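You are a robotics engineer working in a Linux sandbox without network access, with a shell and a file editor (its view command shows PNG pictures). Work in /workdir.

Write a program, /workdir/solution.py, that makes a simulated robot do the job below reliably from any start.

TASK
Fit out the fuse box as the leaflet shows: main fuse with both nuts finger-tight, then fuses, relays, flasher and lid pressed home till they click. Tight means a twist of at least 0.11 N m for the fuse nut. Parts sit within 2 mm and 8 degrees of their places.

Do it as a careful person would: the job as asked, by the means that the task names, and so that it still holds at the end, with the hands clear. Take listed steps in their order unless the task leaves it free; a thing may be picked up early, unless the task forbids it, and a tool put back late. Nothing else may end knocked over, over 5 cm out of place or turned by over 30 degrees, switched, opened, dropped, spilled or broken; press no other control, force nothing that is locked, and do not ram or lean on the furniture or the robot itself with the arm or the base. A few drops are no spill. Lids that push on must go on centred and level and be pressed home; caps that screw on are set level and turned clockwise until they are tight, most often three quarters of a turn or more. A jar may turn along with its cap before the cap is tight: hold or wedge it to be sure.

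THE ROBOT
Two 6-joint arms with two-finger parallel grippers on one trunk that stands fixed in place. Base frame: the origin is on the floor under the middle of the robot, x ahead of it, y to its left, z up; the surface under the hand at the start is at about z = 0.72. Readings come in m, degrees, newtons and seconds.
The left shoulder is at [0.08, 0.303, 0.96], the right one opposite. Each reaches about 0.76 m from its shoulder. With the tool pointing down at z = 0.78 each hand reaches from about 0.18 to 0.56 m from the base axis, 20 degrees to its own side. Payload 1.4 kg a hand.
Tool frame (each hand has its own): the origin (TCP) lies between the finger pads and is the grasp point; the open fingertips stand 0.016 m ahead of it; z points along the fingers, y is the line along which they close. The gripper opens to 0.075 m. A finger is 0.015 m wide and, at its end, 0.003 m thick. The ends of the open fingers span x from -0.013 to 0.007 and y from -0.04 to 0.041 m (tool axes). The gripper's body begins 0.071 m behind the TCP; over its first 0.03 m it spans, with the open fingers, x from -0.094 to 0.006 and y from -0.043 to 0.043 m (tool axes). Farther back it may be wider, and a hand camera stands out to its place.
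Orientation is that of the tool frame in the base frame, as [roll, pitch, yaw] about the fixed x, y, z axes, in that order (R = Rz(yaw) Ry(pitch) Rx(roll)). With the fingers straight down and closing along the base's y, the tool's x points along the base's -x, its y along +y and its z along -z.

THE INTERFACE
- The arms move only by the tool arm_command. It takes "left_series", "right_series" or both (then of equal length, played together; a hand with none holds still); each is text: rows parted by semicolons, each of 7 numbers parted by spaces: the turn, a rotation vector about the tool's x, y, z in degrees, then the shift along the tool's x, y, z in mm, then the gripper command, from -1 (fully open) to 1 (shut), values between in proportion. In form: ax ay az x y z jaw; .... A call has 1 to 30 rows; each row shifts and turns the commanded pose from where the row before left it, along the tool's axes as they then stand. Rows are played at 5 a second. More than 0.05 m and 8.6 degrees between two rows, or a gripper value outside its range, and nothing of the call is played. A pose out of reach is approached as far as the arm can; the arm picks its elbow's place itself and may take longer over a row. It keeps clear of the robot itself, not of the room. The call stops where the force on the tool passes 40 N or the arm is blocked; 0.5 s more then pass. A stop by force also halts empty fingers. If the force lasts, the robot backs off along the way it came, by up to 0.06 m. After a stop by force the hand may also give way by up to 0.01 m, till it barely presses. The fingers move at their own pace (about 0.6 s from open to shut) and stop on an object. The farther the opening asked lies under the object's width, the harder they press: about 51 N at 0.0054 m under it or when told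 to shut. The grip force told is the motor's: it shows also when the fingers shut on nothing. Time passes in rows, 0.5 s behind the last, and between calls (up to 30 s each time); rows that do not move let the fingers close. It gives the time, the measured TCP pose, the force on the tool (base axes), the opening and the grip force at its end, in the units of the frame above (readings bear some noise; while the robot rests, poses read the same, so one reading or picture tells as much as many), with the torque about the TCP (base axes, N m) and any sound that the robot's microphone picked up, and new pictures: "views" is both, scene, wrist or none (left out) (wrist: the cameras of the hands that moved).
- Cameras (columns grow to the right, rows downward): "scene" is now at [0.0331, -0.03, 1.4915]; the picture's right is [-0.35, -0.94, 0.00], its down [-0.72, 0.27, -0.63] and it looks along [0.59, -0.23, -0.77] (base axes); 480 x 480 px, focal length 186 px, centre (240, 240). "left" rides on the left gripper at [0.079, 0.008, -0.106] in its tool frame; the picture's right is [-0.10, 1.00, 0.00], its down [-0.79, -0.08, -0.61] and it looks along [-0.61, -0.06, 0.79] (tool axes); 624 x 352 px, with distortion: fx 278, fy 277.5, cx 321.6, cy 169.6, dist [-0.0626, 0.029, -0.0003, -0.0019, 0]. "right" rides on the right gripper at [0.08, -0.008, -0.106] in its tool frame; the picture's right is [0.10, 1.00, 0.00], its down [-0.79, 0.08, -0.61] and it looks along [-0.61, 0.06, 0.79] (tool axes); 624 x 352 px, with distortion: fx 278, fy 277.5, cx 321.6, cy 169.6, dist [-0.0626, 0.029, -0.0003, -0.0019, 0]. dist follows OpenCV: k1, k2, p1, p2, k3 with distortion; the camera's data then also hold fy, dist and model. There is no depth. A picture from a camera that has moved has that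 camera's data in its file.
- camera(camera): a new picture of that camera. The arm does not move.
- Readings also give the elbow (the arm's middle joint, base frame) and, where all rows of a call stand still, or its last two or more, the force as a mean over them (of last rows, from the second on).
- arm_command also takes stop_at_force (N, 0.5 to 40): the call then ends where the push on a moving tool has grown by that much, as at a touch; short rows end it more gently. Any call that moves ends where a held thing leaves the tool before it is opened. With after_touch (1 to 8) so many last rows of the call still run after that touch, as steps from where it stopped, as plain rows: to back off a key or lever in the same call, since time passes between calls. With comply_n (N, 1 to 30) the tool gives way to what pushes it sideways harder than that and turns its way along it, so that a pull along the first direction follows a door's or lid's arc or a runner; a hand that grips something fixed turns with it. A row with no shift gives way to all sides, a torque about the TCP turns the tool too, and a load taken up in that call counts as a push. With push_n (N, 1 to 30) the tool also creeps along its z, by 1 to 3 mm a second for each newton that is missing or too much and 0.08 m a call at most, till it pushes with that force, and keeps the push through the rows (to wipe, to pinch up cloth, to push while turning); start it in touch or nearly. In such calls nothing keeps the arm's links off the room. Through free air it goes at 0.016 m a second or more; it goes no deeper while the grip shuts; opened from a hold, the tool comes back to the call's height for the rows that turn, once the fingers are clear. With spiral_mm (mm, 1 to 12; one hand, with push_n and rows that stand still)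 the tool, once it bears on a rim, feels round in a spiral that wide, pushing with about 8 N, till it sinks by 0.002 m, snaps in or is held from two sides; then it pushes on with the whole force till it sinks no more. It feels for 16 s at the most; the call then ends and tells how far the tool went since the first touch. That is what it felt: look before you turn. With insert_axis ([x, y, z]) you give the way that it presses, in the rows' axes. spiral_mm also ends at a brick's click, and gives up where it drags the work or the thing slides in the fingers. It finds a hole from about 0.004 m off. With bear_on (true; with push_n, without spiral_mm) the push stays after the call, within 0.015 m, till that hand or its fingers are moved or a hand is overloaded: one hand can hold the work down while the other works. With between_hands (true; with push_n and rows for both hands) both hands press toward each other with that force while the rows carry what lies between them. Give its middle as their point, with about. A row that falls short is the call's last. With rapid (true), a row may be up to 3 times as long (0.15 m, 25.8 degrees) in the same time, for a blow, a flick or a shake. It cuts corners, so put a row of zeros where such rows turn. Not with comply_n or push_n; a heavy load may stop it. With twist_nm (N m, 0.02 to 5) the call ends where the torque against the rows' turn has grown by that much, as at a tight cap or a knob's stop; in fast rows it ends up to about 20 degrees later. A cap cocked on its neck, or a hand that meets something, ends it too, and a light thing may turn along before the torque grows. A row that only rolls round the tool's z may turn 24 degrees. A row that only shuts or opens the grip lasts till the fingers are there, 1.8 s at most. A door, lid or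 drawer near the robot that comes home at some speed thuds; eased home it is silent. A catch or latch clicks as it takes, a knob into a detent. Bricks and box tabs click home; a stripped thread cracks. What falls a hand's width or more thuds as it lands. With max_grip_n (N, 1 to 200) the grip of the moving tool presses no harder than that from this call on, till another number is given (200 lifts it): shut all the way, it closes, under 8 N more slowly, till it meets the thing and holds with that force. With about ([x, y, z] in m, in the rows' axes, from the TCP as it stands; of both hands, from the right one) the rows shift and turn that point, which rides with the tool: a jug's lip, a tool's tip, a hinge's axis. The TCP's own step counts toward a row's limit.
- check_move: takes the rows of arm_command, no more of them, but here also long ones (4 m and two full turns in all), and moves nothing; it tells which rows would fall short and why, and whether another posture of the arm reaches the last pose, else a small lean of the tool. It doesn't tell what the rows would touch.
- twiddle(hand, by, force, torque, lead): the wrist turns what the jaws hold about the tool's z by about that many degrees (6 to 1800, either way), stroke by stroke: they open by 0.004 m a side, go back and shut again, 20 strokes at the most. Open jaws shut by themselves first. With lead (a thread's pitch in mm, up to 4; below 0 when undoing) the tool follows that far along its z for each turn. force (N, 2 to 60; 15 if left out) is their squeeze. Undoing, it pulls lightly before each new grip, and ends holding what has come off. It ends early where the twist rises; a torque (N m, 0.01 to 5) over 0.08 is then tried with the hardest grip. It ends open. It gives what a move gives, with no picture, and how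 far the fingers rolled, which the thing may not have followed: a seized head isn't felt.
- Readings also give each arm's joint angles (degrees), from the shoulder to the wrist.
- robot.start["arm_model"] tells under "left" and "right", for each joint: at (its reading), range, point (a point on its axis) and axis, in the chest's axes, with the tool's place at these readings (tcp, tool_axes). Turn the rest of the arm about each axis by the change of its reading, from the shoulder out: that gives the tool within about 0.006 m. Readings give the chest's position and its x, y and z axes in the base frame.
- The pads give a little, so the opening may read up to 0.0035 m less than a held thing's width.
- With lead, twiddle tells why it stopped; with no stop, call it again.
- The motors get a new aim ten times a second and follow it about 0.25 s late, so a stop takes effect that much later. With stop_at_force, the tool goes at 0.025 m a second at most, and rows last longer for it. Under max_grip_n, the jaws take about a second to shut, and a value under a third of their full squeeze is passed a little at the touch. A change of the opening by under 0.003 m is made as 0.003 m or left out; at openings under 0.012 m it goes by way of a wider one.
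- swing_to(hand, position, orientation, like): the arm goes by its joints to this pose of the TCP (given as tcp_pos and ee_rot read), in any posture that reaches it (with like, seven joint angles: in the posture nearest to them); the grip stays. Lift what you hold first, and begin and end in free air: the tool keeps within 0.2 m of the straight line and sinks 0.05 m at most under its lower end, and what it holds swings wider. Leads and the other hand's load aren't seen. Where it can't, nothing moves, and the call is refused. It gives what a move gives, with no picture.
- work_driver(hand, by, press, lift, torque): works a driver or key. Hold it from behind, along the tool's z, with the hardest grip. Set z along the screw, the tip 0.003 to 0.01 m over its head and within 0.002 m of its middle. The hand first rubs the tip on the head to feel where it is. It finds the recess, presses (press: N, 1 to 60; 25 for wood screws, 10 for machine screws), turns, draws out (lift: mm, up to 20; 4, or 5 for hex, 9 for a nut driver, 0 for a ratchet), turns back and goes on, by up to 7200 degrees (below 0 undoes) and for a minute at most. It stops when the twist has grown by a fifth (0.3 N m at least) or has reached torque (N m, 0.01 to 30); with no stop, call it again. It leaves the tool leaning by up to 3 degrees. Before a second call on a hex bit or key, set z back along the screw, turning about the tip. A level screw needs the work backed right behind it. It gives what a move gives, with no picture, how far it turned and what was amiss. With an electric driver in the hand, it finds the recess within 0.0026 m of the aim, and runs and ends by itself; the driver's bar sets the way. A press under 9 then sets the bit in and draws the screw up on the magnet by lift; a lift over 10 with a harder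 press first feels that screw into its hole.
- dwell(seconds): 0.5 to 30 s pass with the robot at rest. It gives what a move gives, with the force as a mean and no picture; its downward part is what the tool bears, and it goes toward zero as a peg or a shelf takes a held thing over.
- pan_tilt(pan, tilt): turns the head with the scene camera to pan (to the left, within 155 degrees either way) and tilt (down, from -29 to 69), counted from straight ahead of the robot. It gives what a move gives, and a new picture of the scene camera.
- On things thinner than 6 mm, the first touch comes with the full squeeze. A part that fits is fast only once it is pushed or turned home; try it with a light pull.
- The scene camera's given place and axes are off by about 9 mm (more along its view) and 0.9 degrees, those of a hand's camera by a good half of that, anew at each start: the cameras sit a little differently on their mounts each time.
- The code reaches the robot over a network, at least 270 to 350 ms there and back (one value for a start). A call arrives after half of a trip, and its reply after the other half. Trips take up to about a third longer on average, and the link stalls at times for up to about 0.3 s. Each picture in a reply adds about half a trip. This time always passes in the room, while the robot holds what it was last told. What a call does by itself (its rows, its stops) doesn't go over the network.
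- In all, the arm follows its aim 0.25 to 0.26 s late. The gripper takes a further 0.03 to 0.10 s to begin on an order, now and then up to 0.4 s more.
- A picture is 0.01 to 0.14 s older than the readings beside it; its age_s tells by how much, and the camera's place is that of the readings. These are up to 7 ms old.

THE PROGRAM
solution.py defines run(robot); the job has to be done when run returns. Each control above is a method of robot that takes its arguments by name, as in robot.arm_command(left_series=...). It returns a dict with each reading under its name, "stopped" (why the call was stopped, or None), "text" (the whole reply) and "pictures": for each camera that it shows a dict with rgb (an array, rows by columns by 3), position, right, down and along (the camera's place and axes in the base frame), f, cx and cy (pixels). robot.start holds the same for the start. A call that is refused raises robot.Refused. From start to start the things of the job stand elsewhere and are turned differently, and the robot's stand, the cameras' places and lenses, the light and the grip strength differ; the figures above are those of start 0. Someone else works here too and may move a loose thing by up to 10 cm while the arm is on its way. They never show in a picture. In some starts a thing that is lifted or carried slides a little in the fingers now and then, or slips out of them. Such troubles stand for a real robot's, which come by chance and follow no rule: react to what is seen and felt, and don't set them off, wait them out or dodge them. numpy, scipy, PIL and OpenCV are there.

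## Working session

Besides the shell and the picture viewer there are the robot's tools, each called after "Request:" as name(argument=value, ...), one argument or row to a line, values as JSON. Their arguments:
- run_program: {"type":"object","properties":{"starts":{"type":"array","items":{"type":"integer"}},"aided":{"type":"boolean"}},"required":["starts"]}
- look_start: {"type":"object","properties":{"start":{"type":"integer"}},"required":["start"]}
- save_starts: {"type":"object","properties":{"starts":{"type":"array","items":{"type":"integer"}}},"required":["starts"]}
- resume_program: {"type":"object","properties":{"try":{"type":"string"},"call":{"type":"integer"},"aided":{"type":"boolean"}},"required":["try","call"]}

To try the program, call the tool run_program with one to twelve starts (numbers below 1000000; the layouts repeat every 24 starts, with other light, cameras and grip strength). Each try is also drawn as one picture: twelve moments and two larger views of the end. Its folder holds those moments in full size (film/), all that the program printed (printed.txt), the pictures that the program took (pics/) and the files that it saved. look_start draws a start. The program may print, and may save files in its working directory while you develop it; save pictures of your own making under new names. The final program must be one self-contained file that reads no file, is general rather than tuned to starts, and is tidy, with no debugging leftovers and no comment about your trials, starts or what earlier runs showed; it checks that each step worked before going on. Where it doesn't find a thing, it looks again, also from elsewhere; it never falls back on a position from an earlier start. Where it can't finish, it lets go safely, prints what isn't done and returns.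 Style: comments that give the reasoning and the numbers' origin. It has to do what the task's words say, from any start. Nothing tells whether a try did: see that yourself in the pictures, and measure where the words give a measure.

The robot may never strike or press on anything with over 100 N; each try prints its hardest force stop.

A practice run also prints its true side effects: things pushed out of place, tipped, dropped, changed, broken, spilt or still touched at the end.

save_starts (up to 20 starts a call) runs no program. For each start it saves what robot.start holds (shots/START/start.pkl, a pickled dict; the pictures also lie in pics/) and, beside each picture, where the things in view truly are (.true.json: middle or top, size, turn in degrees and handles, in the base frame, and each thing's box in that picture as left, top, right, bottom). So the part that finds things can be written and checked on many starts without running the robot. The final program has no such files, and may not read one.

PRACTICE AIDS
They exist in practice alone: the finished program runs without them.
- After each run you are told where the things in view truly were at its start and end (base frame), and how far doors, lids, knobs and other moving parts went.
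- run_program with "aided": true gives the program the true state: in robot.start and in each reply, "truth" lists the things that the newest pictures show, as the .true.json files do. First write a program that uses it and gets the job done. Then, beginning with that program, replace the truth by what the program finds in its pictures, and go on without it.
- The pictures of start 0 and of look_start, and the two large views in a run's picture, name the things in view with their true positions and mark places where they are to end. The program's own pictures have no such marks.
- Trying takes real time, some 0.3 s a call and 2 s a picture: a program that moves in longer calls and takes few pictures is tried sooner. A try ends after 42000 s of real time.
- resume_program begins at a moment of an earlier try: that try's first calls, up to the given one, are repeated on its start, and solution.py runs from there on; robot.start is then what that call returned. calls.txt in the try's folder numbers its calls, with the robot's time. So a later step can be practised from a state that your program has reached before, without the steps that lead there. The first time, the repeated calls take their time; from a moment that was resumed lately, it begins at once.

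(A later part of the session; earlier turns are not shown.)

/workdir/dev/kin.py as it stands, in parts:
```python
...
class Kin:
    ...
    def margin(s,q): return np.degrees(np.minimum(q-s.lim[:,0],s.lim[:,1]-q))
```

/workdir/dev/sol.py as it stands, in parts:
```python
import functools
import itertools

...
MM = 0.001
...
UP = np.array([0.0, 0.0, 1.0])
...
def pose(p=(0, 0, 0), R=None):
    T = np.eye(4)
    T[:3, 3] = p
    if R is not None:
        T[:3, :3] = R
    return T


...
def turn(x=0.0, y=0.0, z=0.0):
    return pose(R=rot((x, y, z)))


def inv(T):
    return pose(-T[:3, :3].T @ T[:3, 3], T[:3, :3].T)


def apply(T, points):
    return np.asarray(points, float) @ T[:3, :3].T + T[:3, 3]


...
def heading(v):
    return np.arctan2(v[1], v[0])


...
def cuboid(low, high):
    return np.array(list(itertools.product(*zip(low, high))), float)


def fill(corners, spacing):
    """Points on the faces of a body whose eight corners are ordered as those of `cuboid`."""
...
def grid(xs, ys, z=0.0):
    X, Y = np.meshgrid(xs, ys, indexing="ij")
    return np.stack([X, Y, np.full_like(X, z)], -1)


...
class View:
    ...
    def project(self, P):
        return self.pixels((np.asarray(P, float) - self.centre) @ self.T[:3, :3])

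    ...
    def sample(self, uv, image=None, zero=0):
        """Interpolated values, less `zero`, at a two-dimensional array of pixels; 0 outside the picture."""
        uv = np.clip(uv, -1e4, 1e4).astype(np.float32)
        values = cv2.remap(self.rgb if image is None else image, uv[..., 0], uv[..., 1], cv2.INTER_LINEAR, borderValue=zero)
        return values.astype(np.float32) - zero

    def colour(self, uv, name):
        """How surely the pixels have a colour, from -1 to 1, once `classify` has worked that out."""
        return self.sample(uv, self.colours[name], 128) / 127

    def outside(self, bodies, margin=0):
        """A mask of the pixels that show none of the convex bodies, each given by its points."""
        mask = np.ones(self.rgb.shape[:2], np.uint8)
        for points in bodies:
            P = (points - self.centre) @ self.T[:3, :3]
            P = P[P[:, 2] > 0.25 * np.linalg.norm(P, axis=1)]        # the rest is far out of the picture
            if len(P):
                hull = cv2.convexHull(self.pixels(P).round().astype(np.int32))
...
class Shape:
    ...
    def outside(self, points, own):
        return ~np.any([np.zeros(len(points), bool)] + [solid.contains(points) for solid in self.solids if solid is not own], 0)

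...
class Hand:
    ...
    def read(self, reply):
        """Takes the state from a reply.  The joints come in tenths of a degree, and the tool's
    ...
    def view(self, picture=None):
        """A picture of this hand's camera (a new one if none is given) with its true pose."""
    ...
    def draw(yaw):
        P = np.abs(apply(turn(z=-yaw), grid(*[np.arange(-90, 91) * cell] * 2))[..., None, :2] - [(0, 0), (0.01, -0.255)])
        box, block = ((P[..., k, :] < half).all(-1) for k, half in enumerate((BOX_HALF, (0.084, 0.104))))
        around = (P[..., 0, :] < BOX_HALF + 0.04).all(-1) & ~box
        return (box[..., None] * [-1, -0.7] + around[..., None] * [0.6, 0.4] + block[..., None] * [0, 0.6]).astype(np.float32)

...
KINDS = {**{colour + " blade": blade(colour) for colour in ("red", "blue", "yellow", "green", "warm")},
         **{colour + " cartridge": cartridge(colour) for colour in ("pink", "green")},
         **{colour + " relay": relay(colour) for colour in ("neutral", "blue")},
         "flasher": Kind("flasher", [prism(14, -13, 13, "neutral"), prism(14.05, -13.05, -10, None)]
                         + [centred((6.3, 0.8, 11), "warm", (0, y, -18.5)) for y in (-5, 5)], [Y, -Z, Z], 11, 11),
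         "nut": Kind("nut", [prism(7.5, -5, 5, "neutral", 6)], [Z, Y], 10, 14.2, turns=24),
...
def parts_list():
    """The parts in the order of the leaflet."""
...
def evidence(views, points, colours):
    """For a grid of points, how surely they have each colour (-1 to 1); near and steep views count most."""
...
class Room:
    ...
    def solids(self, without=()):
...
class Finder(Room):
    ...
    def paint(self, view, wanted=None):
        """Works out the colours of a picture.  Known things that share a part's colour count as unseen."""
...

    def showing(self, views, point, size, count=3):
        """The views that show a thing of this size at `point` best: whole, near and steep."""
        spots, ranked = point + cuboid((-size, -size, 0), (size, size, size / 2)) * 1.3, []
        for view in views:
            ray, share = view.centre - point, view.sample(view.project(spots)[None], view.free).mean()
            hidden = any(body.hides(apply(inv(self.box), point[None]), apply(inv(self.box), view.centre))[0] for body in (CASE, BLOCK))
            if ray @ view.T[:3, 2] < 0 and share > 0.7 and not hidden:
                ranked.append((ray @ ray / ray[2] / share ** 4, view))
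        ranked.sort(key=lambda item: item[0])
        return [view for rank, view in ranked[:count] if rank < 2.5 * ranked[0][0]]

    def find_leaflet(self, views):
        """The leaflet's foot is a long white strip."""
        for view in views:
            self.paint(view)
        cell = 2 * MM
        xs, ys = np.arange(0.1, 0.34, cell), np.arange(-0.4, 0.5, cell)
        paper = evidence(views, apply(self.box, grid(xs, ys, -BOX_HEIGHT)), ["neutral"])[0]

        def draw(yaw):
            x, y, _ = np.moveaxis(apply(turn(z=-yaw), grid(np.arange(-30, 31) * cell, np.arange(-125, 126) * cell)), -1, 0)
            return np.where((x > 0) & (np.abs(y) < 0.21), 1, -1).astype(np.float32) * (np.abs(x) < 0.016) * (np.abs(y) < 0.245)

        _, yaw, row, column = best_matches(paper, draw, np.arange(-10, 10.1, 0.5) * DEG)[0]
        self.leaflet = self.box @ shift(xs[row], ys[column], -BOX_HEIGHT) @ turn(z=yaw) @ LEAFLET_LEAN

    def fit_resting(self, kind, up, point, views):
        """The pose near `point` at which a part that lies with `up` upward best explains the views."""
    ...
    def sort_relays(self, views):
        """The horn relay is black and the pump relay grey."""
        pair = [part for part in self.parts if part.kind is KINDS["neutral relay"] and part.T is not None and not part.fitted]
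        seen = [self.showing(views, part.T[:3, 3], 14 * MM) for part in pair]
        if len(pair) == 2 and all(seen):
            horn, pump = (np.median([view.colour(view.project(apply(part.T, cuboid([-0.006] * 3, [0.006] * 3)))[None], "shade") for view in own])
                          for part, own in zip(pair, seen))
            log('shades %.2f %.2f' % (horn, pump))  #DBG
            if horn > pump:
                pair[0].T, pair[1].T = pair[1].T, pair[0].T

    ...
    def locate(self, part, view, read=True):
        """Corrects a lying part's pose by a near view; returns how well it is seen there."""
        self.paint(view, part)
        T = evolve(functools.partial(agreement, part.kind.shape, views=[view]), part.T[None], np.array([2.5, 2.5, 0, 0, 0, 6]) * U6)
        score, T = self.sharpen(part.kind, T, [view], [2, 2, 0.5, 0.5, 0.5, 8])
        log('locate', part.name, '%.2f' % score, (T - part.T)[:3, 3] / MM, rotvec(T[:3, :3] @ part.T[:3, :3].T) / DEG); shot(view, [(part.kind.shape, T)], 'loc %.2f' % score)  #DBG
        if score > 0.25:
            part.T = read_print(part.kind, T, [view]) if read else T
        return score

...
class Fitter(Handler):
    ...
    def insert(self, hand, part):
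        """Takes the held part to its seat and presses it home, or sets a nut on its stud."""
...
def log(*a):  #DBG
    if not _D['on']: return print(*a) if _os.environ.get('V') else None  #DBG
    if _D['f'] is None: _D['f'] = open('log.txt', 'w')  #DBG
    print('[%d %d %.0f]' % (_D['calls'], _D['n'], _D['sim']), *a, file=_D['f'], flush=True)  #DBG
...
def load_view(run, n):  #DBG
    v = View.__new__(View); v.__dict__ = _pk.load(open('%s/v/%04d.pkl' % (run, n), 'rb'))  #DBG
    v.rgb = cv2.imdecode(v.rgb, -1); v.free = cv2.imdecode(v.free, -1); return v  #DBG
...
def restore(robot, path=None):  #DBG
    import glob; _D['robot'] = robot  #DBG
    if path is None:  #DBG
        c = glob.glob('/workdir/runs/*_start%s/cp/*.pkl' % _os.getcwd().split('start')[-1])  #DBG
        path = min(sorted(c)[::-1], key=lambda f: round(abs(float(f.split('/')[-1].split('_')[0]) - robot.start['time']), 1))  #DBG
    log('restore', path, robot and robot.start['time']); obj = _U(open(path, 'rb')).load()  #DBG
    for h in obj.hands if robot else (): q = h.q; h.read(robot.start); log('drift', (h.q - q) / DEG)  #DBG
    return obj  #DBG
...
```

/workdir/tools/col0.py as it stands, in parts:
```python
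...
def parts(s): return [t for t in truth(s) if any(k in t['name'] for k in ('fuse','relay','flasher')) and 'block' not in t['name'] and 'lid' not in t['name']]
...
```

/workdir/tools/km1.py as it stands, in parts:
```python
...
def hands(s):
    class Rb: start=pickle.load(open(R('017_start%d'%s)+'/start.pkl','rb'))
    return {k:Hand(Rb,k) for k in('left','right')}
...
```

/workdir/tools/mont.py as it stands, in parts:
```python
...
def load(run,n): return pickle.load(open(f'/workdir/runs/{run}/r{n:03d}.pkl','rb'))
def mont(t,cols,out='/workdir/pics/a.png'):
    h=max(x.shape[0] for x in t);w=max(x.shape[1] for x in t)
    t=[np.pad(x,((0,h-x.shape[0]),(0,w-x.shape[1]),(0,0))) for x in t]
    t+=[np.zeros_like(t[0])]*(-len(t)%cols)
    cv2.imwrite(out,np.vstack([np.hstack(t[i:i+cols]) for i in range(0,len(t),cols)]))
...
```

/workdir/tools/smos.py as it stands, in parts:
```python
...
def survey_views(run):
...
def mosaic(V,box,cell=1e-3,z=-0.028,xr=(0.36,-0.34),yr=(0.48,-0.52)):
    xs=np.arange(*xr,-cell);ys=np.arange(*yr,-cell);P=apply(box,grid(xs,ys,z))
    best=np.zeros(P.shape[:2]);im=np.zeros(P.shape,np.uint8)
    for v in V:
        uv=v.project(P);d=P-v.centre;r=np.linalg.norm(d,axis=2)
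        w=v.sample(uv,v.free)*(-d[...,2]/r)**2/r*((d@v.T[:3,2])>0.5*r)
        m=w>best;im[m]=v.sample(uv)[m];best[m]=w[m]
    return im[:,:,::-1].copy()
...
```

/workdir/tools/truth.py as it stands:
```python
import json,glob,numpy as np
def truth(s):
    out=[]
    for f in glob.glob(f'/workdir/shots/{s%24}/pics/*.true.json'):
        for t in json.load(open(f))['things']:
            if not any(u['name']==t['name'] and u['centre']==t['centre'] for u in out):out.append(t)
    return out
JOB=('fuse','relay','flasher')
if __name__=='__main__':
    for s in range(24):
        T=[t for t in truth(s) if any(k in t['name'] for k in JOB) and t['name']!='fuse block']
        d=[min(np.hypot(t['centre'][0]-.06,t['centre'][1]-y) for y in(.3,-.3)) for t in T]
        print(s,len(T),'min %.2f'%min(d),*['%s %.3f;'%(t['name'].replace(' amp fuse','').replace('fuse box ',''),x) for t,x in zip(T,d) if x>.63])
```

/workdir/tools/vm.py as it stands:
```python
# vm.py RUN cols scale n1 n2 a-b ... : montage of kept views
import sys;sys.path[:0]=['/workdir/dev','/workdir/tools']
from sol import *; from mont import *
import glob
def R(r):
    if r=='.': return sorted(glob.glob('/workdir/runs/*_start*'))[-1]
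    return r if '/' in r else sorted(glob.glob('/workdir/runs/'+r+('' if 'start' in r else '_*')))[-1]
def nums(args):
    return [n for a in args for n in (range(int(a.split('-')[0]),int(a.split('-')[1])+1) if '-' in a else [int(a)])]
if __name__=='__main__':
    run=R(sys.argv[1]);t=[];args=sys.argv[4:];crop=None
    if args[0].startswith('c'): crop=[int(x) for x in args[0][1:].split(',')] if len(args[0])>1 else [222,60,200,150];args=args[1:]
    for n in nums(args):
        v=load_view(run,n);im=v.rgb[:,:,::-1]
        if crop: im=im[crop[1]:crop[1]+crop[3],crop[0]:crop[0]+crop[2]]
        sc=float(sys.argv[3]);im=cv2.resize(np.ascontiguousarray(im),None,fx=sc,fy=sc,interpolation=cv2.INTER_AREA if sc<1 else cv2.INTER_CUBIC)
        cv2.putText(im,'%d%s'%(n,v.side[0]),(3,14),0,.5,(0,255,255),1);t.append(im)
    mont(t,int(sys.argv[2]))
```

```bash
cd /workdir && cat tools/mont.py | head -30; cat > tools/vv <<'E'
#!/usr/bin/env python3
# vv RUN cols n1 n2 ... -> pics/a.png (whole views)
import sys,glob,pickle,cv2,numpy as np;sys.path.insert(0,'/workdir/tools');from mont import mont
ims=[]
for a in sys.argv[3:]:
    r,n=a.split(':') if ':' in a else (sys.argv[1],a)
    run=sorted(glob.glob('/workdir/runs/'+r+('' if 'start' in r else '_*')))[-1]
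    d=pickle.load(open('%s/v/%04d.pkl'%(run,int(n)),'rb'));im=np.ascontiguousarray(cv2.imdecode(d['rgb'],-1)[:,:,::-1]);im=cv2.resize(im,(624,352));cv2.putText(im,n+d['side'][0],(4,16),0,.5,(0,255,255));ims.append(im)
mont(ims,int(sys.argv[2]))
E
chmod +x tools/vv; tools/vv 031_start13 2 164 176 208 223 031_start4:158 031_start13:134
```

```text
import cv2,pickle,numpy as np,sys
def load(run,n): return pickle.load(open(f'/workdir/runs/{run}/r{n:03d}.pkl','rb'))
def mont(t,cols,out='/workdir/pics/a.png'):
    h=max(x.shape[0] for x in t);w=max(x.shape[1] for x in t)
    t=[np.pad(x,((0,h-x.shape[0]),(0,w-x.shape[1]),(0,0))) for x in t]
    t+=[np.zeros_like(t[0])]*(-len(t)%cols)
    cv2.imwrite(out,np.vstack([np.hstack(t[i:i+cols]) for i in range(0,len(t),cols)]))
if __name__=='__main__':
    run=sys.argv[1];cols=int(sys.argv[2]);sc=float(sys.argv[3]);t=[]
    for a in sys.argv[4:]:
        for c,p in load(run,int(a))['pictures'].items():
            im=cv2.resize(np.ascontiguousarray(p['rgb'][:,:,::-1]),None,fx=sc,fy=sc,interpolation=cv2.INTER_AREA if sc<1 else cv2.INTER_CUBIC)
            cv2.putText(im,a+c[0],(3,14),0,.5,(0,255,255),1);t.append(im)
    mont(t,cols)
```

View /workdir/pics/a.png

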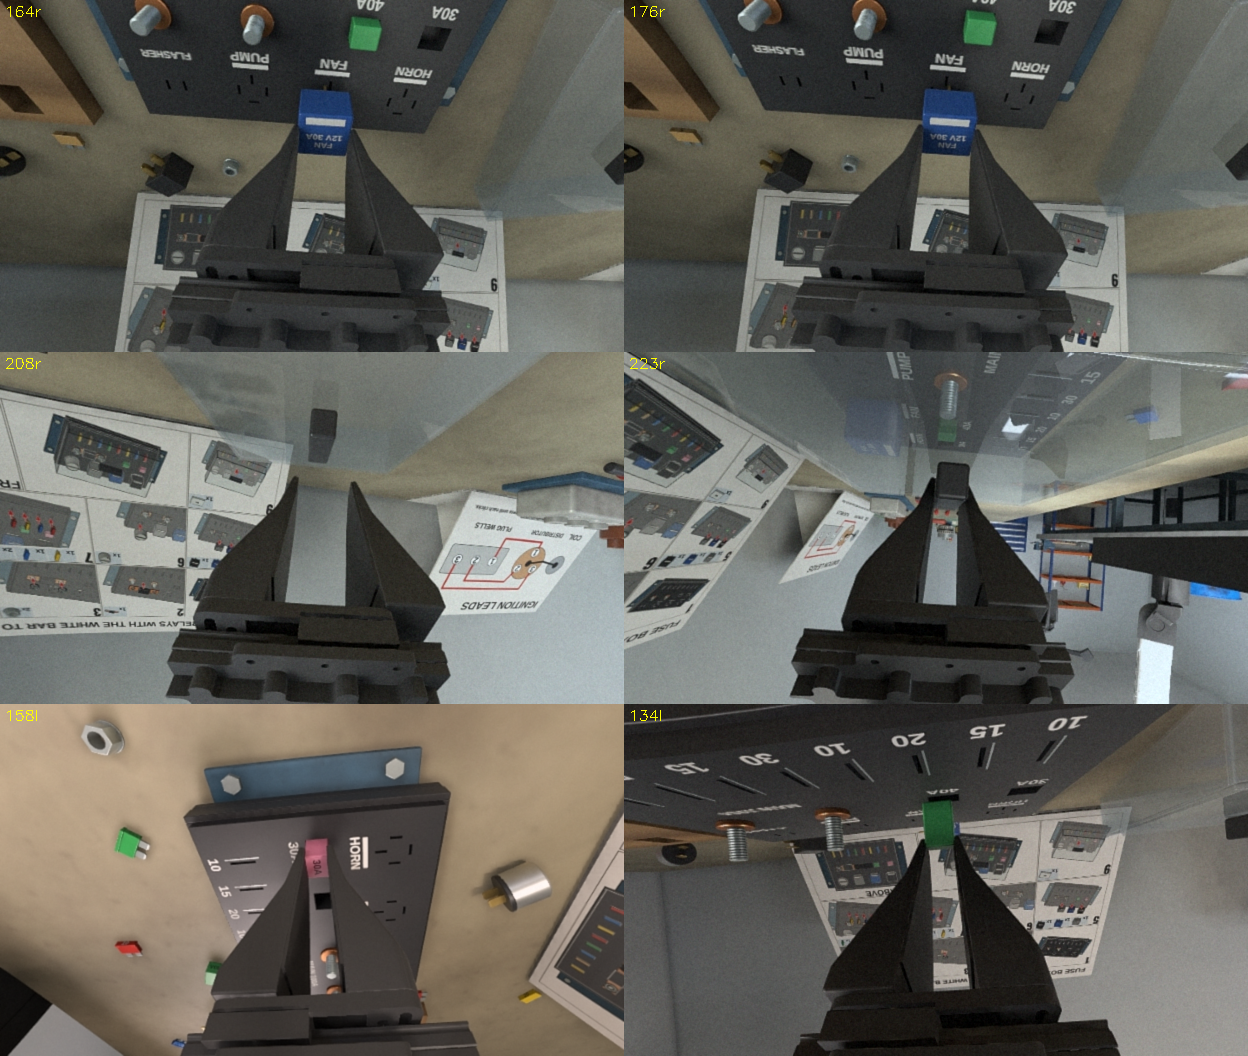

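```bash
cd /workdir && ls runs/031_start15/film | head -20; python3 -c "
import sys;sys.path.insert(0,'tools');from mont import *
import glob
F=sorted(glob.glob('runs/031_start15/film/*'))
mont([cv2.resize(cv2.imread(f)[90:330,90:400],None,fx=1.3,fy=1.3) for f in [F[i] for i in (0,1,3,4,5,6,8,11)]],4)"; cat tools/tfind.py; cat tools/smos.py | head -30; ls runs | tr '\n' ' '
```

```text
00_0s.png
01_29s.png
02_75s.png
03_119s.png
04_179s.png
05_257s.png
06_407s.png
07_568s.png
08_704s.png
09_824s.png
10_1023s.png
11_1169s.png
import sys;sys.path[:0]=['/workdir/tools','/workdir/dev']
from smos import *
from truth import truth
import time
def finder(s):
    run=R(s if 'start' in s else '017_start'+s); V,box,H=survey_views(run)
    class Rb: start=pickle.load(open(run+'/start.pkl','rb'))
    r=Planner(Rb); r.hands=[H['left'],H['right']]; r.box=box
    for v in V: v.free=v.free.copy()
    return r,V
if __name__=='__main__':
  t=[]
  for s in sys.argv[1:]:
    r,V=finder(s); t0=time.time(); r.find_leaflet(V); t1=time.time(); r.detect(V,.25); t2=time.time()
    print('##',s,'%.1f %.1f'%(t1-t0,t2-t1),'leaf',apply(inv(r.box),r.leaflet[:3,3])[:2]/MM,'%.1f'%(heading((inv(r.box)@r.leaflet)[:3,0])/DEG))
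    T=truth(int(s.split('start')[-1])); o=[]
    for p in r.parts:
        if p.T is None: o.append('MISSING '+p.name); t.append(np.zeros((88,88,3),np.uint8)); continue
        c=apply(p.T,(p.kind.shape.low+p.kind.shape.high)/2); th=min(T,key=lambda t:np.linalg.norm(t['centre']-c)); d=np.linalg.norm(th['centre']-c)/MM
        if p.score<.6 or 5<d<25: o.append('%s %.2f %s %.0f;'%(p.name,p.score,th['name'] if d<25 else '',d))
        v=(r.showing(V,p.T[:3,3],.01) or V)[0]; size=2.2*278*(p.kind.shape.high-p.kind.shape.low).max()/np.linalg.norm(v.centre-c)*(.6 if p.kind.name in('lid','main') else 1)
        t.append(cv2.resize(draw(v,[(p.kind.shape,p.T)],c,size,176/size),(88,88),interpolation=cv2.INTER_AREA))
    print(*o)
    pickle.dump((r.leaflet,[p.T for p in r.parts]),open('/workdir/dev/found%s.pkl'%s,'wb'))
  mont(t,18)
# smos.py RUN... : mosaic of the survey in box frame
import sys;sys.path[:0]=['/workdir/dev','/workdir/tools']
from vm import *
import pickle
def survey_views(run):
    out,cal=pickle.load(open(run+'/survey.pkl','rb'));box,cal=pickle.load(open(run+'/cal2.pkl','rb'))
    st=pickle.load(open(run+'/start.pkl','rb'))
    class Rb: start=st
    H={s:Hand(Rb,s) for s in cal}
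    for s in cal: H[s].set_errors(cal[s])
    V=[]
    for s in out:
        for n in out[s]:
            v=load_view(run,n);v.hand=H[s];v.tool=H[s].tool(v.q);v.T=v.tool@H[s].eye;V.append(v)
    return V,box,H
def mosaic(V,box,cell=1e-3,z=-0.028,xr=(0.36,-0.34),yr=(0.48,-0.52)):
    xs=np.arange(*xr,-cell);ys=np.arange(*yr,-cell);P=apply(box,grid(xs,ys,z))
    best=np.zeros(P.shape[:2]);im=np.zeros(P.shape,np.uint8)
    for v in V:
        uv=v.project(P);d=P-v.centre;r=np.linalg.norm(d,axis=2)
        w=v.sample(uv,v.free)*(-d[...,2]/r)**2/r*((d@v.T[:3,2])>0.5*r)
        m=w>best;im[m]=v.sample(uv)[m];best[m]=w[m]
    return im[:,:,::-1].copy()
if __name__=='__main__':
    t=[]
    for r in sys.argv[2:]:
        V,box,H=survey_views(R(r));im=mosaic(V,box,float(sys.argv[1])*MM);cv2.putText(im,r+' %d'%len(V),(3,14),0,.5,(0,255,255),1);t.append(im)
    mont(t,2)
002_start1 004_start0 005_start0 006_start0 007_start0 008_start0 009_start0 010_start0 011_start0 011_start12 012_start12 013_start18 014_start18 015_start0 016_start0 017_start10 017_start11 017_start14 017_start16 017_start18 017_start19 017_start2 017_start20 017_start23 017_start3 017_start7 017_start9 018_start3 019_start3 020_start3 021_start3 022_start3 023_start3 024_start3 025_start3 026_start3 027_start3 028_start3 029_start3 030_start10 030_start16 030_start19 031_start13 031_start15 031_start22 031_start4 
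```

View /workdir/pics/a.png

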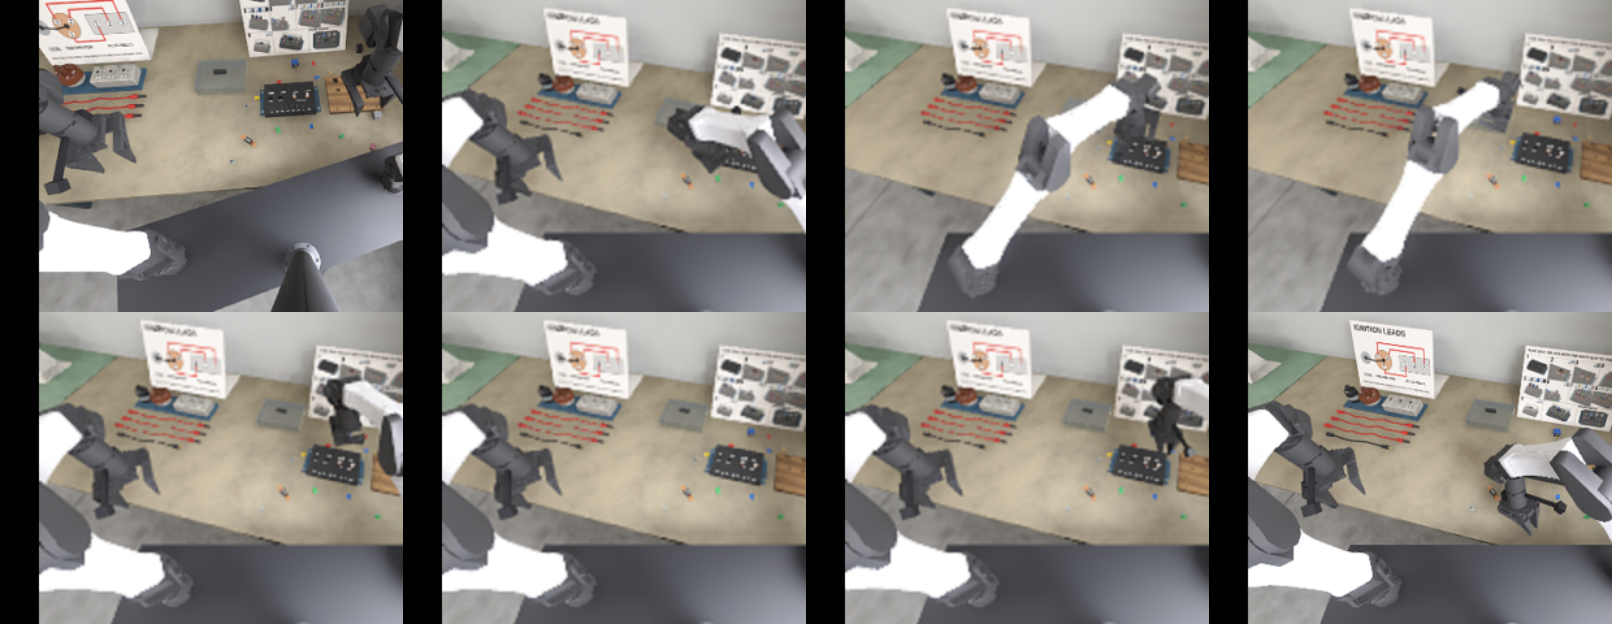

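```bash
cd /workdir
cat > tools/off.py <<'E'
import sys,glob,pickle,re,time;sys.path[:0]=['/workdir/dev','/workdir/tools']
from sol import *
import sol
from mont import mont
def RUN(r): return sorted(glob.glob('/workdir/runs/'+r+('' if 'start' in r else '_*')))[-1]
def state(run,name,k=0): return sol.restore(None,sorted(glob.glob(RUN(run)+'/cp/*%s*.pkl'%name))[k])
def views(r,run,ns):
    V=[]
    for n in ns:
        v=load_view(RUN(run),n)
        if v.side=='scene': continue
        v.hand=r.hands[v.side=='right'];V.append(v)
    return V
def survey_of(run):
    """state after calibration and the first survey's views"""
    if run.startswith('017'):
        import smos
        V,box,H=smos.survey_views(RUN(run))
        class Rb: start=pickle.load(open(RUN(run)+'/start.pkl','rb'))
        r=Fitter(Rb); r.hands=[H['left'],H['right']]; r.box=box
        for v in V: v.free=v.free.copy()
        return r,V
    L=open(RUN(run)+'/log.txt').read().splitlines(); k=[i for i,l in enumerate(L) if 'checkpoint calibrated' in l][0]
    a=int(L[k].split()[1]); b=int([l for l in L[k:] if ' cand ' in l][0].split()[1])
    r=state(run,'calibrated'); r.parts=parts_list(); return r,views(r,run,range(a+1,b+1))
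ALL=['017_start%d'%s for s in (2,3,7,9,10,11,14,16,18,19,20,23)]+['031_start%d'%s for s in (4,13,15,22)]
E
cat > /tmp/l1.py <<'E'
import sys;sys.path.insert(0,'/workdir/tools')
from off import *
t=[]
for run in ['031_start13','031_start15','031_start4','017_start20']:
    r,V=survey_of(run); r.find_leaflet(V)
    for v in V: r.paint(v)
    ground = apply(r.box, grid(np.arange(0.36, -0.32, -2 * MM), np.arange(0.6, -0.3, -2 * MM),0.031))
    E=evidence(V,ground,['dark','neutral'])
    import smos
    t+=[smos.mosaic(V,r.box,2*MM,0.023,(0.36,-0.32),(0.6,-0.3))]+[cv2.cvtColor((e*127+128).astype(np.uint8),cv2.COLOR_GRAY2BGR) for e in E]
mont(t,3)
E
OMP_NUM_THREADS=1 python3 /tmp/l1.py
```

```text
(no output)
```

View /workdir/pics/a.png

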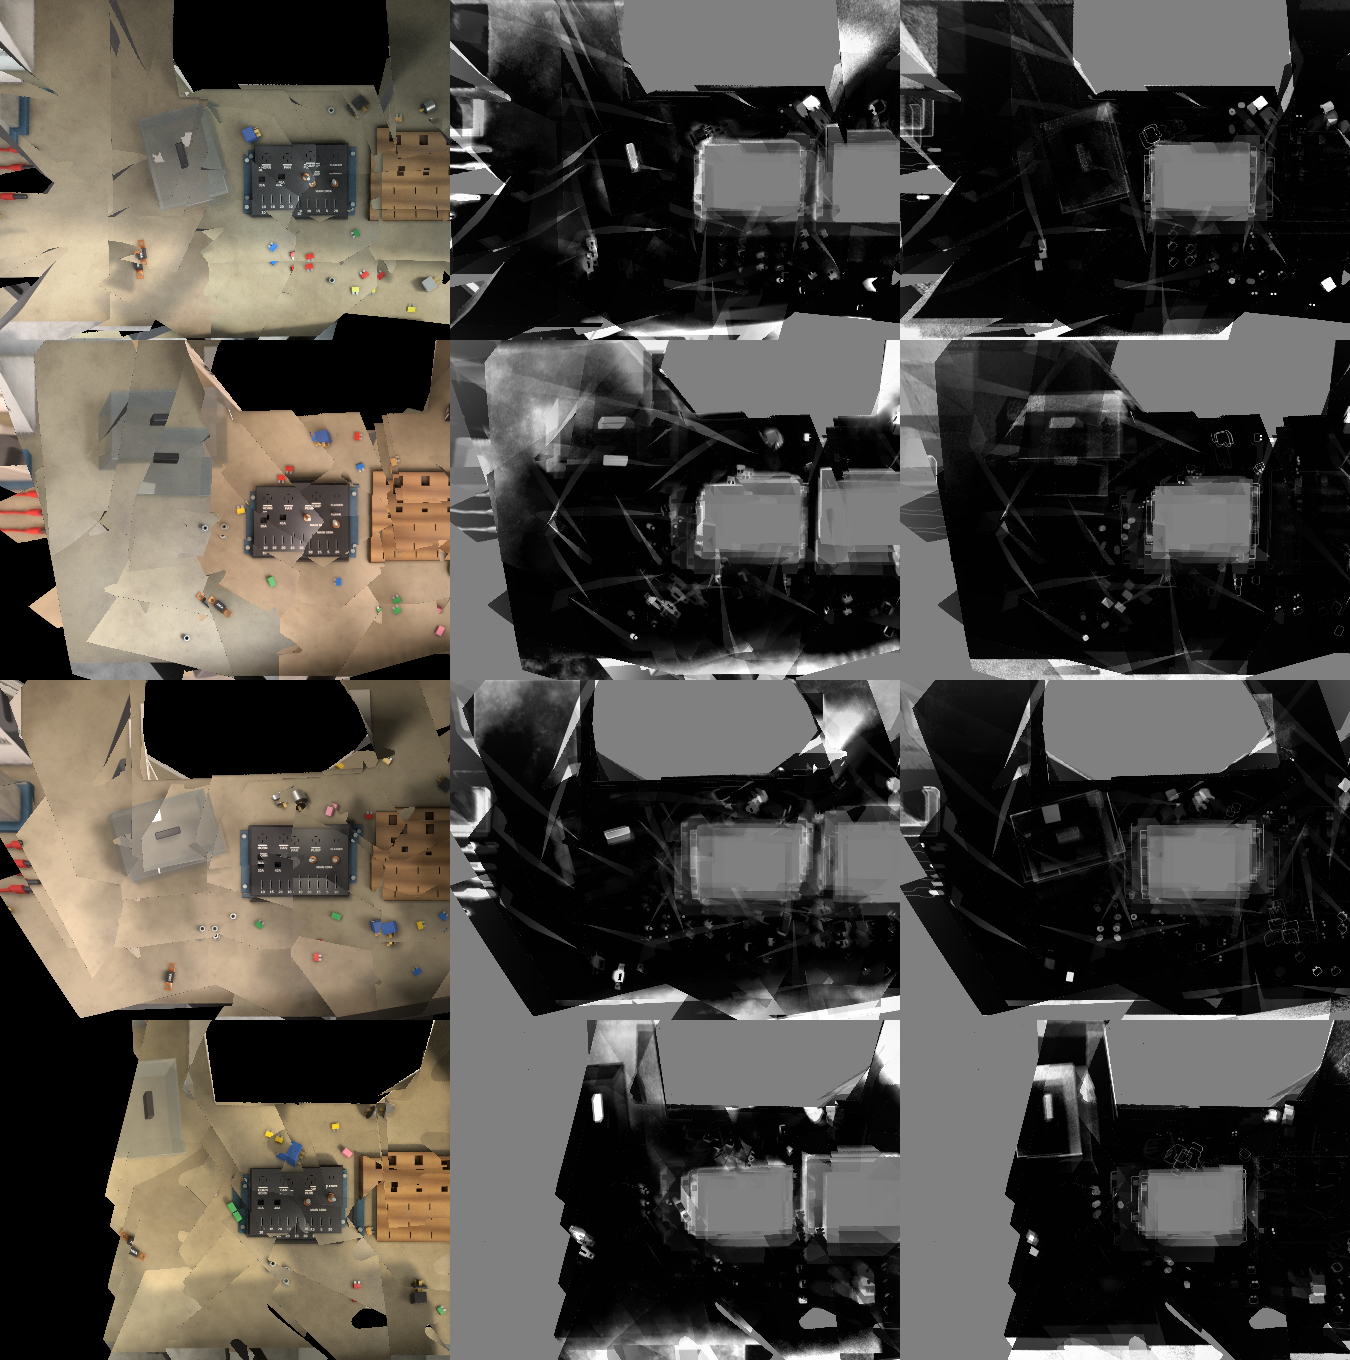

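```bash
cd /workdir && tools/ed <<'E'
sub('s4v','''    plain = (bench''','''    blue = logs[..., 2] - logs[..., 0]        # the clear lid tints what lies behind it
    blue -= np.percentile(blue[known][::7], 30)
    plain = (bench''','''    logs -= np.median(logs[bench if bench.sum() > 500 else view.free > 0][::7], 0)
''','''    known = bench if bench.sum() > 500 else view.free > 0
    logs -= np.median(logs[known][::7], 0)
''','''"shade": planes[2] / 2}''','''"shade": planes[2] / 2, "haze": 20 * (blue - 0.07)}''')
E
cat > /tmp/l1.py <<'E'
import sys;sys.path.insert(0,'/workdir/tools')
from off import *
t=[]
for run in ALL:
    r,V=survey_of(run); r.find_leaflet(V)
    ground = apply(r.box, grid(np.arange(0.36, -0.32, -3 * MM), np.arange(0.6, -0.3, -3 * MM),0.015))
    E=evidence(V,ground,['haze','dark','dark']).transpose(1,2,0)
    t+=[np.ascontiguousarray((E*127+128).astype(np.uint8))]; cv2.putText(t[-1],run[9:],(3,14),0,.5,(0,0,255))
mont(t,4)
E
OMP_NUM_THREADS=1 python3 /tmp/l1.py
```

```text
Traceback (most recent call last):
  File "/tmp/l1.py", line 5, in <module>
    r,V=survey_of(run); r.find_leaflet(V)
        ~~~~~~~~~^^^^^
  File "/workdir/tools/off.py", line 18, in survey_of
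    V,box,H=smos.survey_views(RUN(run))
            ~~~~~~~~~~~~~~~~~^^^^^^^^^^
  File "/workdir/tools/smos.py", line 6, in survey_views
    out,cal=pickle.load(open(run+'/survey.pkl','rb'));box,cal=pickle.load(open(run+'/cal2.pkl','rb'))
                        ~~~~^^^^^^^^^^^^^^^^^^^^^^^^
FileNotFoundError: [Errno 2] No such file or directory: '/workdir/runs/017_start2/survey.pkl'
```

```bash
cd /workdir && ls runs/*/survey.pkl runs/*/cal2.pkl | tr '\n' ' '; sed -i "s/for s in (2,3,7,9,10,11,14,16,18,19,20,23)/for s in (3,7,9,10,11,14,16,18,19,20,23)/" tools/off.py; OMP_NUM_THREADS=1 python3 /tmp/l1.py
```

```text
runs/017_start10/cal2.pkl runs/017_start10/survey.pkl runs/017_start11/cal2.pkl runs/017_start11/survey.pkl runs/017_start14/cal2.pkl runs/017_start14/survey.pkl runs/017_start16/cal2.pkl runs/017_start16/survey.pkl runs/017_start18/cal2.pkl runs/017_start18/survey.pkl runs/017_start19/cal2.pkl runs/017_start19/survey.pkl runs/017_start20/cal2.pkl runs/017_start20/survey.pkl runs/017_start23/cal2.pkl runs/017_start23/survey.pkl runs/017_start3/cal2.pkl runs/017_start3/survey.pkl runs/017_start7/cal2.pkl runs/017_start7/survey.pkl runs/017_start9/cal2.pkl runs/017_start9/survey.pkl 
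```

View /workdir/pics/a.png

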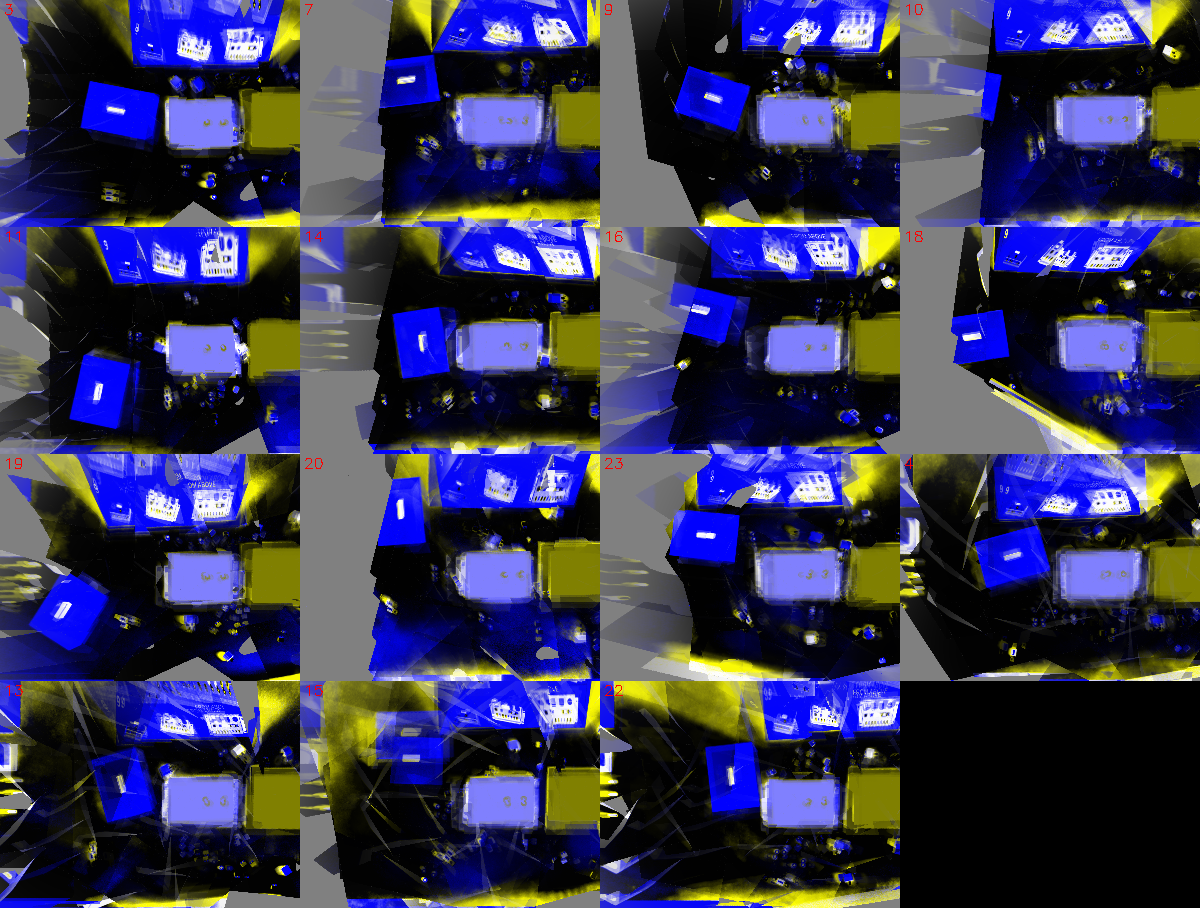

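```bash
cd /workdir && cat tools/truth.py && tools/ed <<'E'
sub('s1_','import functools\n','import copy\nimport functools\n')
sub('s1_','''        return self.sample(uv, self.colours[name], 128) / 127
''','''        return self.sample(uv, self.colours[name], 128) / 127

    def masked(self, mask):
        """A copy in which all outside the mask counts as unseen."""
        view = copy.copy(self)
        view.free = self.free * mask
        view.colours = {name: np.where(mask, image, np.uint8(128)) for name, image in self.colours.items()}
        return view
''')
cut('s6','    def showing(','    def find_leaflet','''    def unhidden(self, view, point, without=()):
        """A mask of the pixels in which no known thing stands between the camera and `point`."""
        bodies = []
        for S, half in self.solids([self.parts[-1], *without]):        # the lid is clear
            here, eye = apply(inv(S), [point, view.centre])
            k = (np.abs(here) - half).argmax()        # the face that parts the body from the point
            if 0 < abs(here[k]) - half[k] < 0.08 and eye[k] * np.sign(here[k]) < half[k] < 0.2:
                bodies.append(apply(S, fill(cuboid(-half, half), 0.05)))
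        return view.outside(bodies, 1)

    def showing(self, views, point, size, count=3, without=()):
        """The views that show a thing of this size at `point` best: whole, near and steep."""
        spots, ranked = point + cuboid((-size, -size, 0), (size, size, size / 2)) * 1.3, []
        for view in views:
            ray, share = view.centre - point, view.sample(view.project(spots)[None], view.free).mean()
            if ray @ view.T[:3, 2] < 0 and share > 0.6:
                ranked.append((ray @ ray / ray[2] / share ** 4, view))
        ranked.sort(key=lambda item: item[0])
        clear = []
        for rank, view in ranked[:2 * count]:
            mask = self.unhidden(view, point, without)
            share = view.sample(view.project(point + cuboid((-size, -size, 0), (size, size, size / 2)) * 0.6)[None], mask).mean()
            if share > 0.3:
                clear.append((rank / share ** 4, view, mask))
        clear.sort(key=lambda item: item[0])
        return [view.masked(mask) for rank, view, mask in clear[:count] if rank < 2.5 * clear[0][0]]

''')
sub('s6','''        self.paint(view, part)
''','''        self.paint(view, part)
        view = view.masked(self.unhidden(view, part.T[:3, 3], [part]))
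''','self.showing(views, part.T[:3, 3], 14 * MM)','self.showing(views, part.T[:3, 3], 14 * MM, without=[part])')
E
cat > /tmp/n1.py <<'E'
import sys;sys.path.insert(0,'/workdir/tools')
from off import *
from truth import truth
K={k:KINDS[k] for k in ('neutral relay','flasher','main','nut')}
for run in ALL:
    r,V=survey_of(run); r.find_leaflet(V)
    for v in V: r.paint(v)
    o=[]
    for th in truth(int(run.split('start')[-1])):
        n=th['name'].split()[0]
        if n not in('horn','pump','flasher','main'): continue
        c=np.array(th['centre']); seen=r.showing(V,c,.014)
        if not seen: o.append(n+' unseen'); continue
        F=[r.fit_resting(k,k.ups[0],c*(1,1,0)+UP*(r.bench+k.half.min()),seen) for k in K.values()]
        T=F[n=='flasher'][1]; P=apply(T,fill(cuboid([-.009]*3,[.009]*3),.003))
        sh=np.concatenate([2*v.colour(v.project(P)[None],'shade')[0] for v in seen])
        o.append('%s %s %s'%(n[:4],' '.join('%2.0f'%(99*f[0]) for f in F[:3]),np.percentile(sh,[10,50,90]).round(1) if n!='main' else ''))
    print(run[9:],' | '.join(o))
E
OMP_NUM_THREADS=1 python3 /tmp/n1.py
```

```text
import json,glob,numpy as np
def truth(s):
    out=[]
    for f in glob.glob(f'/workdir/shots/{s%24}/pics/*.true.json'):
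        for t in json.load(open(f))['things']:
            if not any(u['name']==t['name'] and u['centre']==t['centre'] for u in out):out.append(t)
    return out
JOB=('fuse','relay','flasher')
if __name__=='__main__':
    for s in range(24):
        T=[t for t in truth(s) if any(k in t['name'] for k in JOB) and t['name']!='fuse block']
        d=[min(np.hypot(t['centre'][0]-.06,t['centre'][1]-y) for y in(.3,-.3)) for t in T]
        print(s,len(T),'min %.2f'%min(d),*['%s %.3f;'%(t['name'].replace(' amp fuse','').replace('fuse box ',''),x) for t,x in zip(T,d) if x>.63])
3 main 28 11 70  | horn 71 69 30 [-0.9 -0.5 -0.1] | pump 86 76 13 [-0.2  0.1  0.1] | flas 14 51 41 [-0.2  0.   0.6]
7 main 25 30 62  | horn 54 56 26 [-1.3 -0.7 -0.4] | pump 67 24 15 [-0.6 -0.2 -0.1] | flas 15 47 27 [-0.4 -0.   0.4]
9 main 25 38 60  | horn 19 52 29 [-1.5 -0.9 -0.4] | pump 71 31 25 [-0.5  0.1  0.2] | flas 15 21 27 [-0.4  0.   0.5]
10 main 22 16 70  | horn 48 27 63 [-1.6 -0.6 -0.5] | pump 81 28 16 [-0.5  0.2  0.2] | flas 15 53 17 [-0.5 -0.   0.5]
11 main 35 41 69  | horn 78 28 35 [-0.9 -0.5 -0.4] | pump 84 92 11 [-0.2  0.   0.1] | flas 22 38 25 [-0.3  0.1  0.4]
14 main 23 29 53  | horn 54 26 23 [-1.4 -0.9 -0.2] | pump 62 24 17 [-0.3 -0.   0.1] | flas 41 54 20 [-0.4 -0.   0.6]
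16 main 30 40 69  | horn 67 30 26 [-1.2 -0.6 -0.4] | pump 85 83 22 [-0.1  0.1  0.1] | flas 39 28 40 [0.1 0.2 0.3]
18 main 25 27 69  | horn 60 72 21 [-1.  -0.7 -0.7] | pump 72 72 14 [-0.5  0.2  0.3] | flas 35 46 27 [-0.9  0.   0.5]
19 main 27 38 73  | horn 52 22 31 [-1.1 -0.8 -0.6] | pump 82 27 36 [-0.3  0.1  0.1] | flas 43 60 54 [-0.3 -0.1  0.3]
20 main 35 52 73  | horn 63 70 28 [-1.1 -0.7 -0.4] | pump 79 67 31 [-0.   0.2  0.3] | flas 19 56 35 [-0.9 -0.1  0. ]
23 main 21 14 67  | horn 60 63 40 [-0.9 -0.8 -0.4] | pump 67 23 14 [-0.4  0.1  0.3] | flas 20 65 27 [-0.8 -0.   0.2]
4 main 35 31 69  | horn 69 70 23 [-0.8 -0.7 -0.6] | pump 92 91 31 [-0.1 -0.   0.1] | flas 33 50 14 [-0.9 -0.   0.6]
13 main 29 36 67  | horn 64 79 69 [-0.7 -0.7 -0.6] | pump 91 91 36 [0.2 0.2 0.2] | flas 43 51 40 [-0.8 -0.   0.9]
15 main 31 40 69  | horn 71 32 22 [-1.1 -1.  -0.6] | pump 64 72 36 [-0.5  0.1  0.3] | flas 44 54 40 [-0.9  0.   0.5]
22 main 32 43 71  | horn 72 81 32 [-0.8 -0.7 -0.6] | pump 60 63 23 [-0.6  0.3  0.4] | flas 43 61 31 [-0.4  0.3  0.6]Traceback (most recent call last):
  File "<stdin>", line 2, in <module>
  File "/workdir/tools/sub.py", line 2, in sub
    f=f if '/' in f else __import__('glob').glob('/workdir/src/'+f+'_*')[0]
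                         ~~~~~~~~~~~~~~~~~~~~~~~~~~~~~~~~~~~~~~~~~~~~~~~^^^
IndexError: list index out of range
```

```bash
cd /workdir && tools/ed <<'E'
sub('s1','import functools\n','import copy\nimport functools\n')
sub('s1','''        return self.sample(uv, self.colours[name], 128) / 127
''','''        return self.sample(uv, self.colours[name], 128) / 127

    def masked(self, mask):
        """A copy in which all outside the mask counts as unseen."""
        view = copy.copy(self)
        view.free = self.free * mask
        view.colours = {name: np.where(mask, image, np.uint8(128)) for name, image in self.colours.items()}
        return view
''')
cut('s6','    def showing(','    def find_leaflet','''    def unhidden(self, view, point, without=()):
        """A mask of the pixels in which no known thing stands between the camera and `point`."""
        bodies = []
        for S, half in self.solids([self.parts[-1], *without]):        # the lid is clear
            here, eye = apply(inv(S), [point, view.centre])
            k = (np.abs(here) - half).argmax()        # the face that parts the body from the point
            if 0 < abs(here[k]) - half[k] < 0.08 and eye[k] * np.sign(here[k]) < half[k] and half.max() < 0.15:
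                bodies.append(apply(S, fill(cuboid(-half, half), 0.05)))
        return view.outside(bodies, 1)

    def showing(self, views, point, size, count=3):
        """The views that show a thing of this size at `point` best: whole, near and steep."""
        spots, ranked, clear = cuboid((-size, -size, 0), (size, size, size / 2))[None], [], []
        for view in views:
            ray, share = view.centre - point, view.sample(view.project(point + 1.3 * spots), view.free).mean()
            if ray @ view.T[:3, 2] < 0 and share > 0.6:
                ranked.append((ray @ ray / ray[2] / share ** 4, view))
        for rank, view in sorted(ranked, key=lambda item: item[0])[:2 * count]:
            mask = self.unhidden(view, point)
            share = view.sample(view.project(point + 0.6 * spots), mask).mean()
            if share > 0.3:
                clear.append((rank / share ** 4, view, mask))
        clear.sort(key=lambda item: item[0])
        return [view.masked(mask) for rank, view, mask in clear[:count] if rank < 2.5 * clear[0][0]]

''')
sub('s6','''        self.paint(view, part)
''','''        self.paint(view, part)
        view = view.masked(self.unhidden(view, part.T[:3, 3], [part]))
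''')
E
cat > /tmp/n1.py <<'E'
import sys;sys.path.insert(0,'/workdir/tools')
from off import *
from truth import truth
K={k:KINDS[k] for k in ('neutral relay','flasher')}
t=[]
for run in ALL:
    r,V=survey_of(run); r.find_leaflet(V)
    for v in V: r.paint(v)
    o=[]
    for n in ('horn','pump','flasher'):
        th=[th for th in truth(int(run.split('start')[-1])) if th['name'].startswith(n)]
        if not th: t.append(np.zeros((100,100,3),np.uint8)); continue
        c=np.array(th[0]['centre']); seen=r.showing(V,c,.014)
        if not seen: o.append(n+' unseen'); continue
        F=[r.fit_resting(k,k.ups[0],c*(1,1,0)+UP*(r.bench+k.half.min()),seen) for k in K.values()]
        s=''
        for f in F:
            T=f[1]; a=np.arange(-9,10,1.5)*MM; h=heading(T[:3,2]); P=apply(pose(T[:3,3])@turn(z=h),grid(a,a,.012))
            S=np.array([np.median(2*v.colour(v.project(P),'shade'),0) for v in seen])
            s+=' %2.0f %5.2f %.2f'%(99*f[0],np.median(S),np.median(np.ptp(S,axis=1)))
        o.append(n[0]+s); t.append(cv2.resize(draw(seen[0],[(K['flasher' if n=='flasher' else 'neutral relay'].shape,F[n=='flasher'][1])],None,60,3),(100,100),interpolation=cv2.INTER_AREA))
    print('%2s'%run[9:],' | '.join(o))
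mont([t[3*j+i] for i in range(3) for j in range(len(t)//3)],len(t)//3)
E
OMP_NUM_THREADS=1 python3 /tmp/n1.py
```

```text
 3 h 71 -0.46 0.06 69 -0.47 0.08 | p 86  0.09 0.05 76  0.08 0.06 | f 14  0.00 0.06 51 -0.05 0.25
 7 h 54 -0.47 0.11 56 -0.47 0.27 | p 67 -0.09 0.05 24 -0.11 0.11 | f 15 -0.05 0.14 47  0.25 0.61
 9 h 54 -0.68 0.03 26 -0.68 0.05 | p 71  0.13 0.02 31  0.13 0.06 | f 15  0.00 0.14 21  0.05 0.76
10 h 48 -0.60 0.08 27 -0.58 0.43 | p 81  0.22 0.02 28  0.22 0.03 | f 15  0.08 0.06 53  0.17 0.82
11 h 74 -0.61 0.04 31 -0.60 0.08 | p 84  0.06 0.04 92  0.06 0.03 | f 22  0.20 0.52 38  0.20 0.46
14 h 54 -0.83 0.02 26 -0.83 0.03 | p 62  0.09 0.02 24  0.09 0.06 | f 41  0.17 0.72 54  0.00 0.90
16 h 67 -0.54 0.06 30 -0.54 0.31 | p 85  0.13 0.02 83  0.13 0.08 | f 39  0.24 0.24 28  0.24 0.94
18 h 60 -0.72 0.03 72 -0.74 0.60 | p 72  0.20 0.06 72  0.20 0.03 | f 35  0.16 0.52 46  0.09 0.76
19 h 52 -0.71 0.05 22 -0.71 0.05 | p 82  0.13 0.03 27  0.13 0.16 | f 43  0.03 0.54 60 -0.06 0.60
20 h 63 -0.63 0.05 70 -0.63 0.16 | p 79  0.16 0.05 67  0.16 0.05 | f 19 -0.06 0.11 56 -0.06 0.19
23 h 60 -0.76 0.02 63 -0.76 0.03 | p 67  0.16 0.03 23  0.17 0.13 | f 20 -0.05 0.17 65  0.02 0.43
 4 h 69 -0.66 0.06 70 -0.65 0.07 | p 92  0.02 0.02 91  0.02 0.02 | f 33  0.14 0.52 50  0.09 0.72
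13 h 64 -0.68 0.08 79 -0.68 0.09 | p 91  0.20 0.03 91  0.22 0.03 | f 43 -0.02 0.66 51 -0.02 0.54
15 h 71 -0.99 0.05 32 -0.99 0.23 | p 65  0.17 0.02 72  0.17 0.05 | f 44 -0.02 0.68 54  0.03 0.69
22 h 72 -0.69 0.03 81 -0.69 0.05 | p 60  0.41 0.06 63  0.41 0.07 | f 43  0.32 0.49 61  0.33 0.54
```

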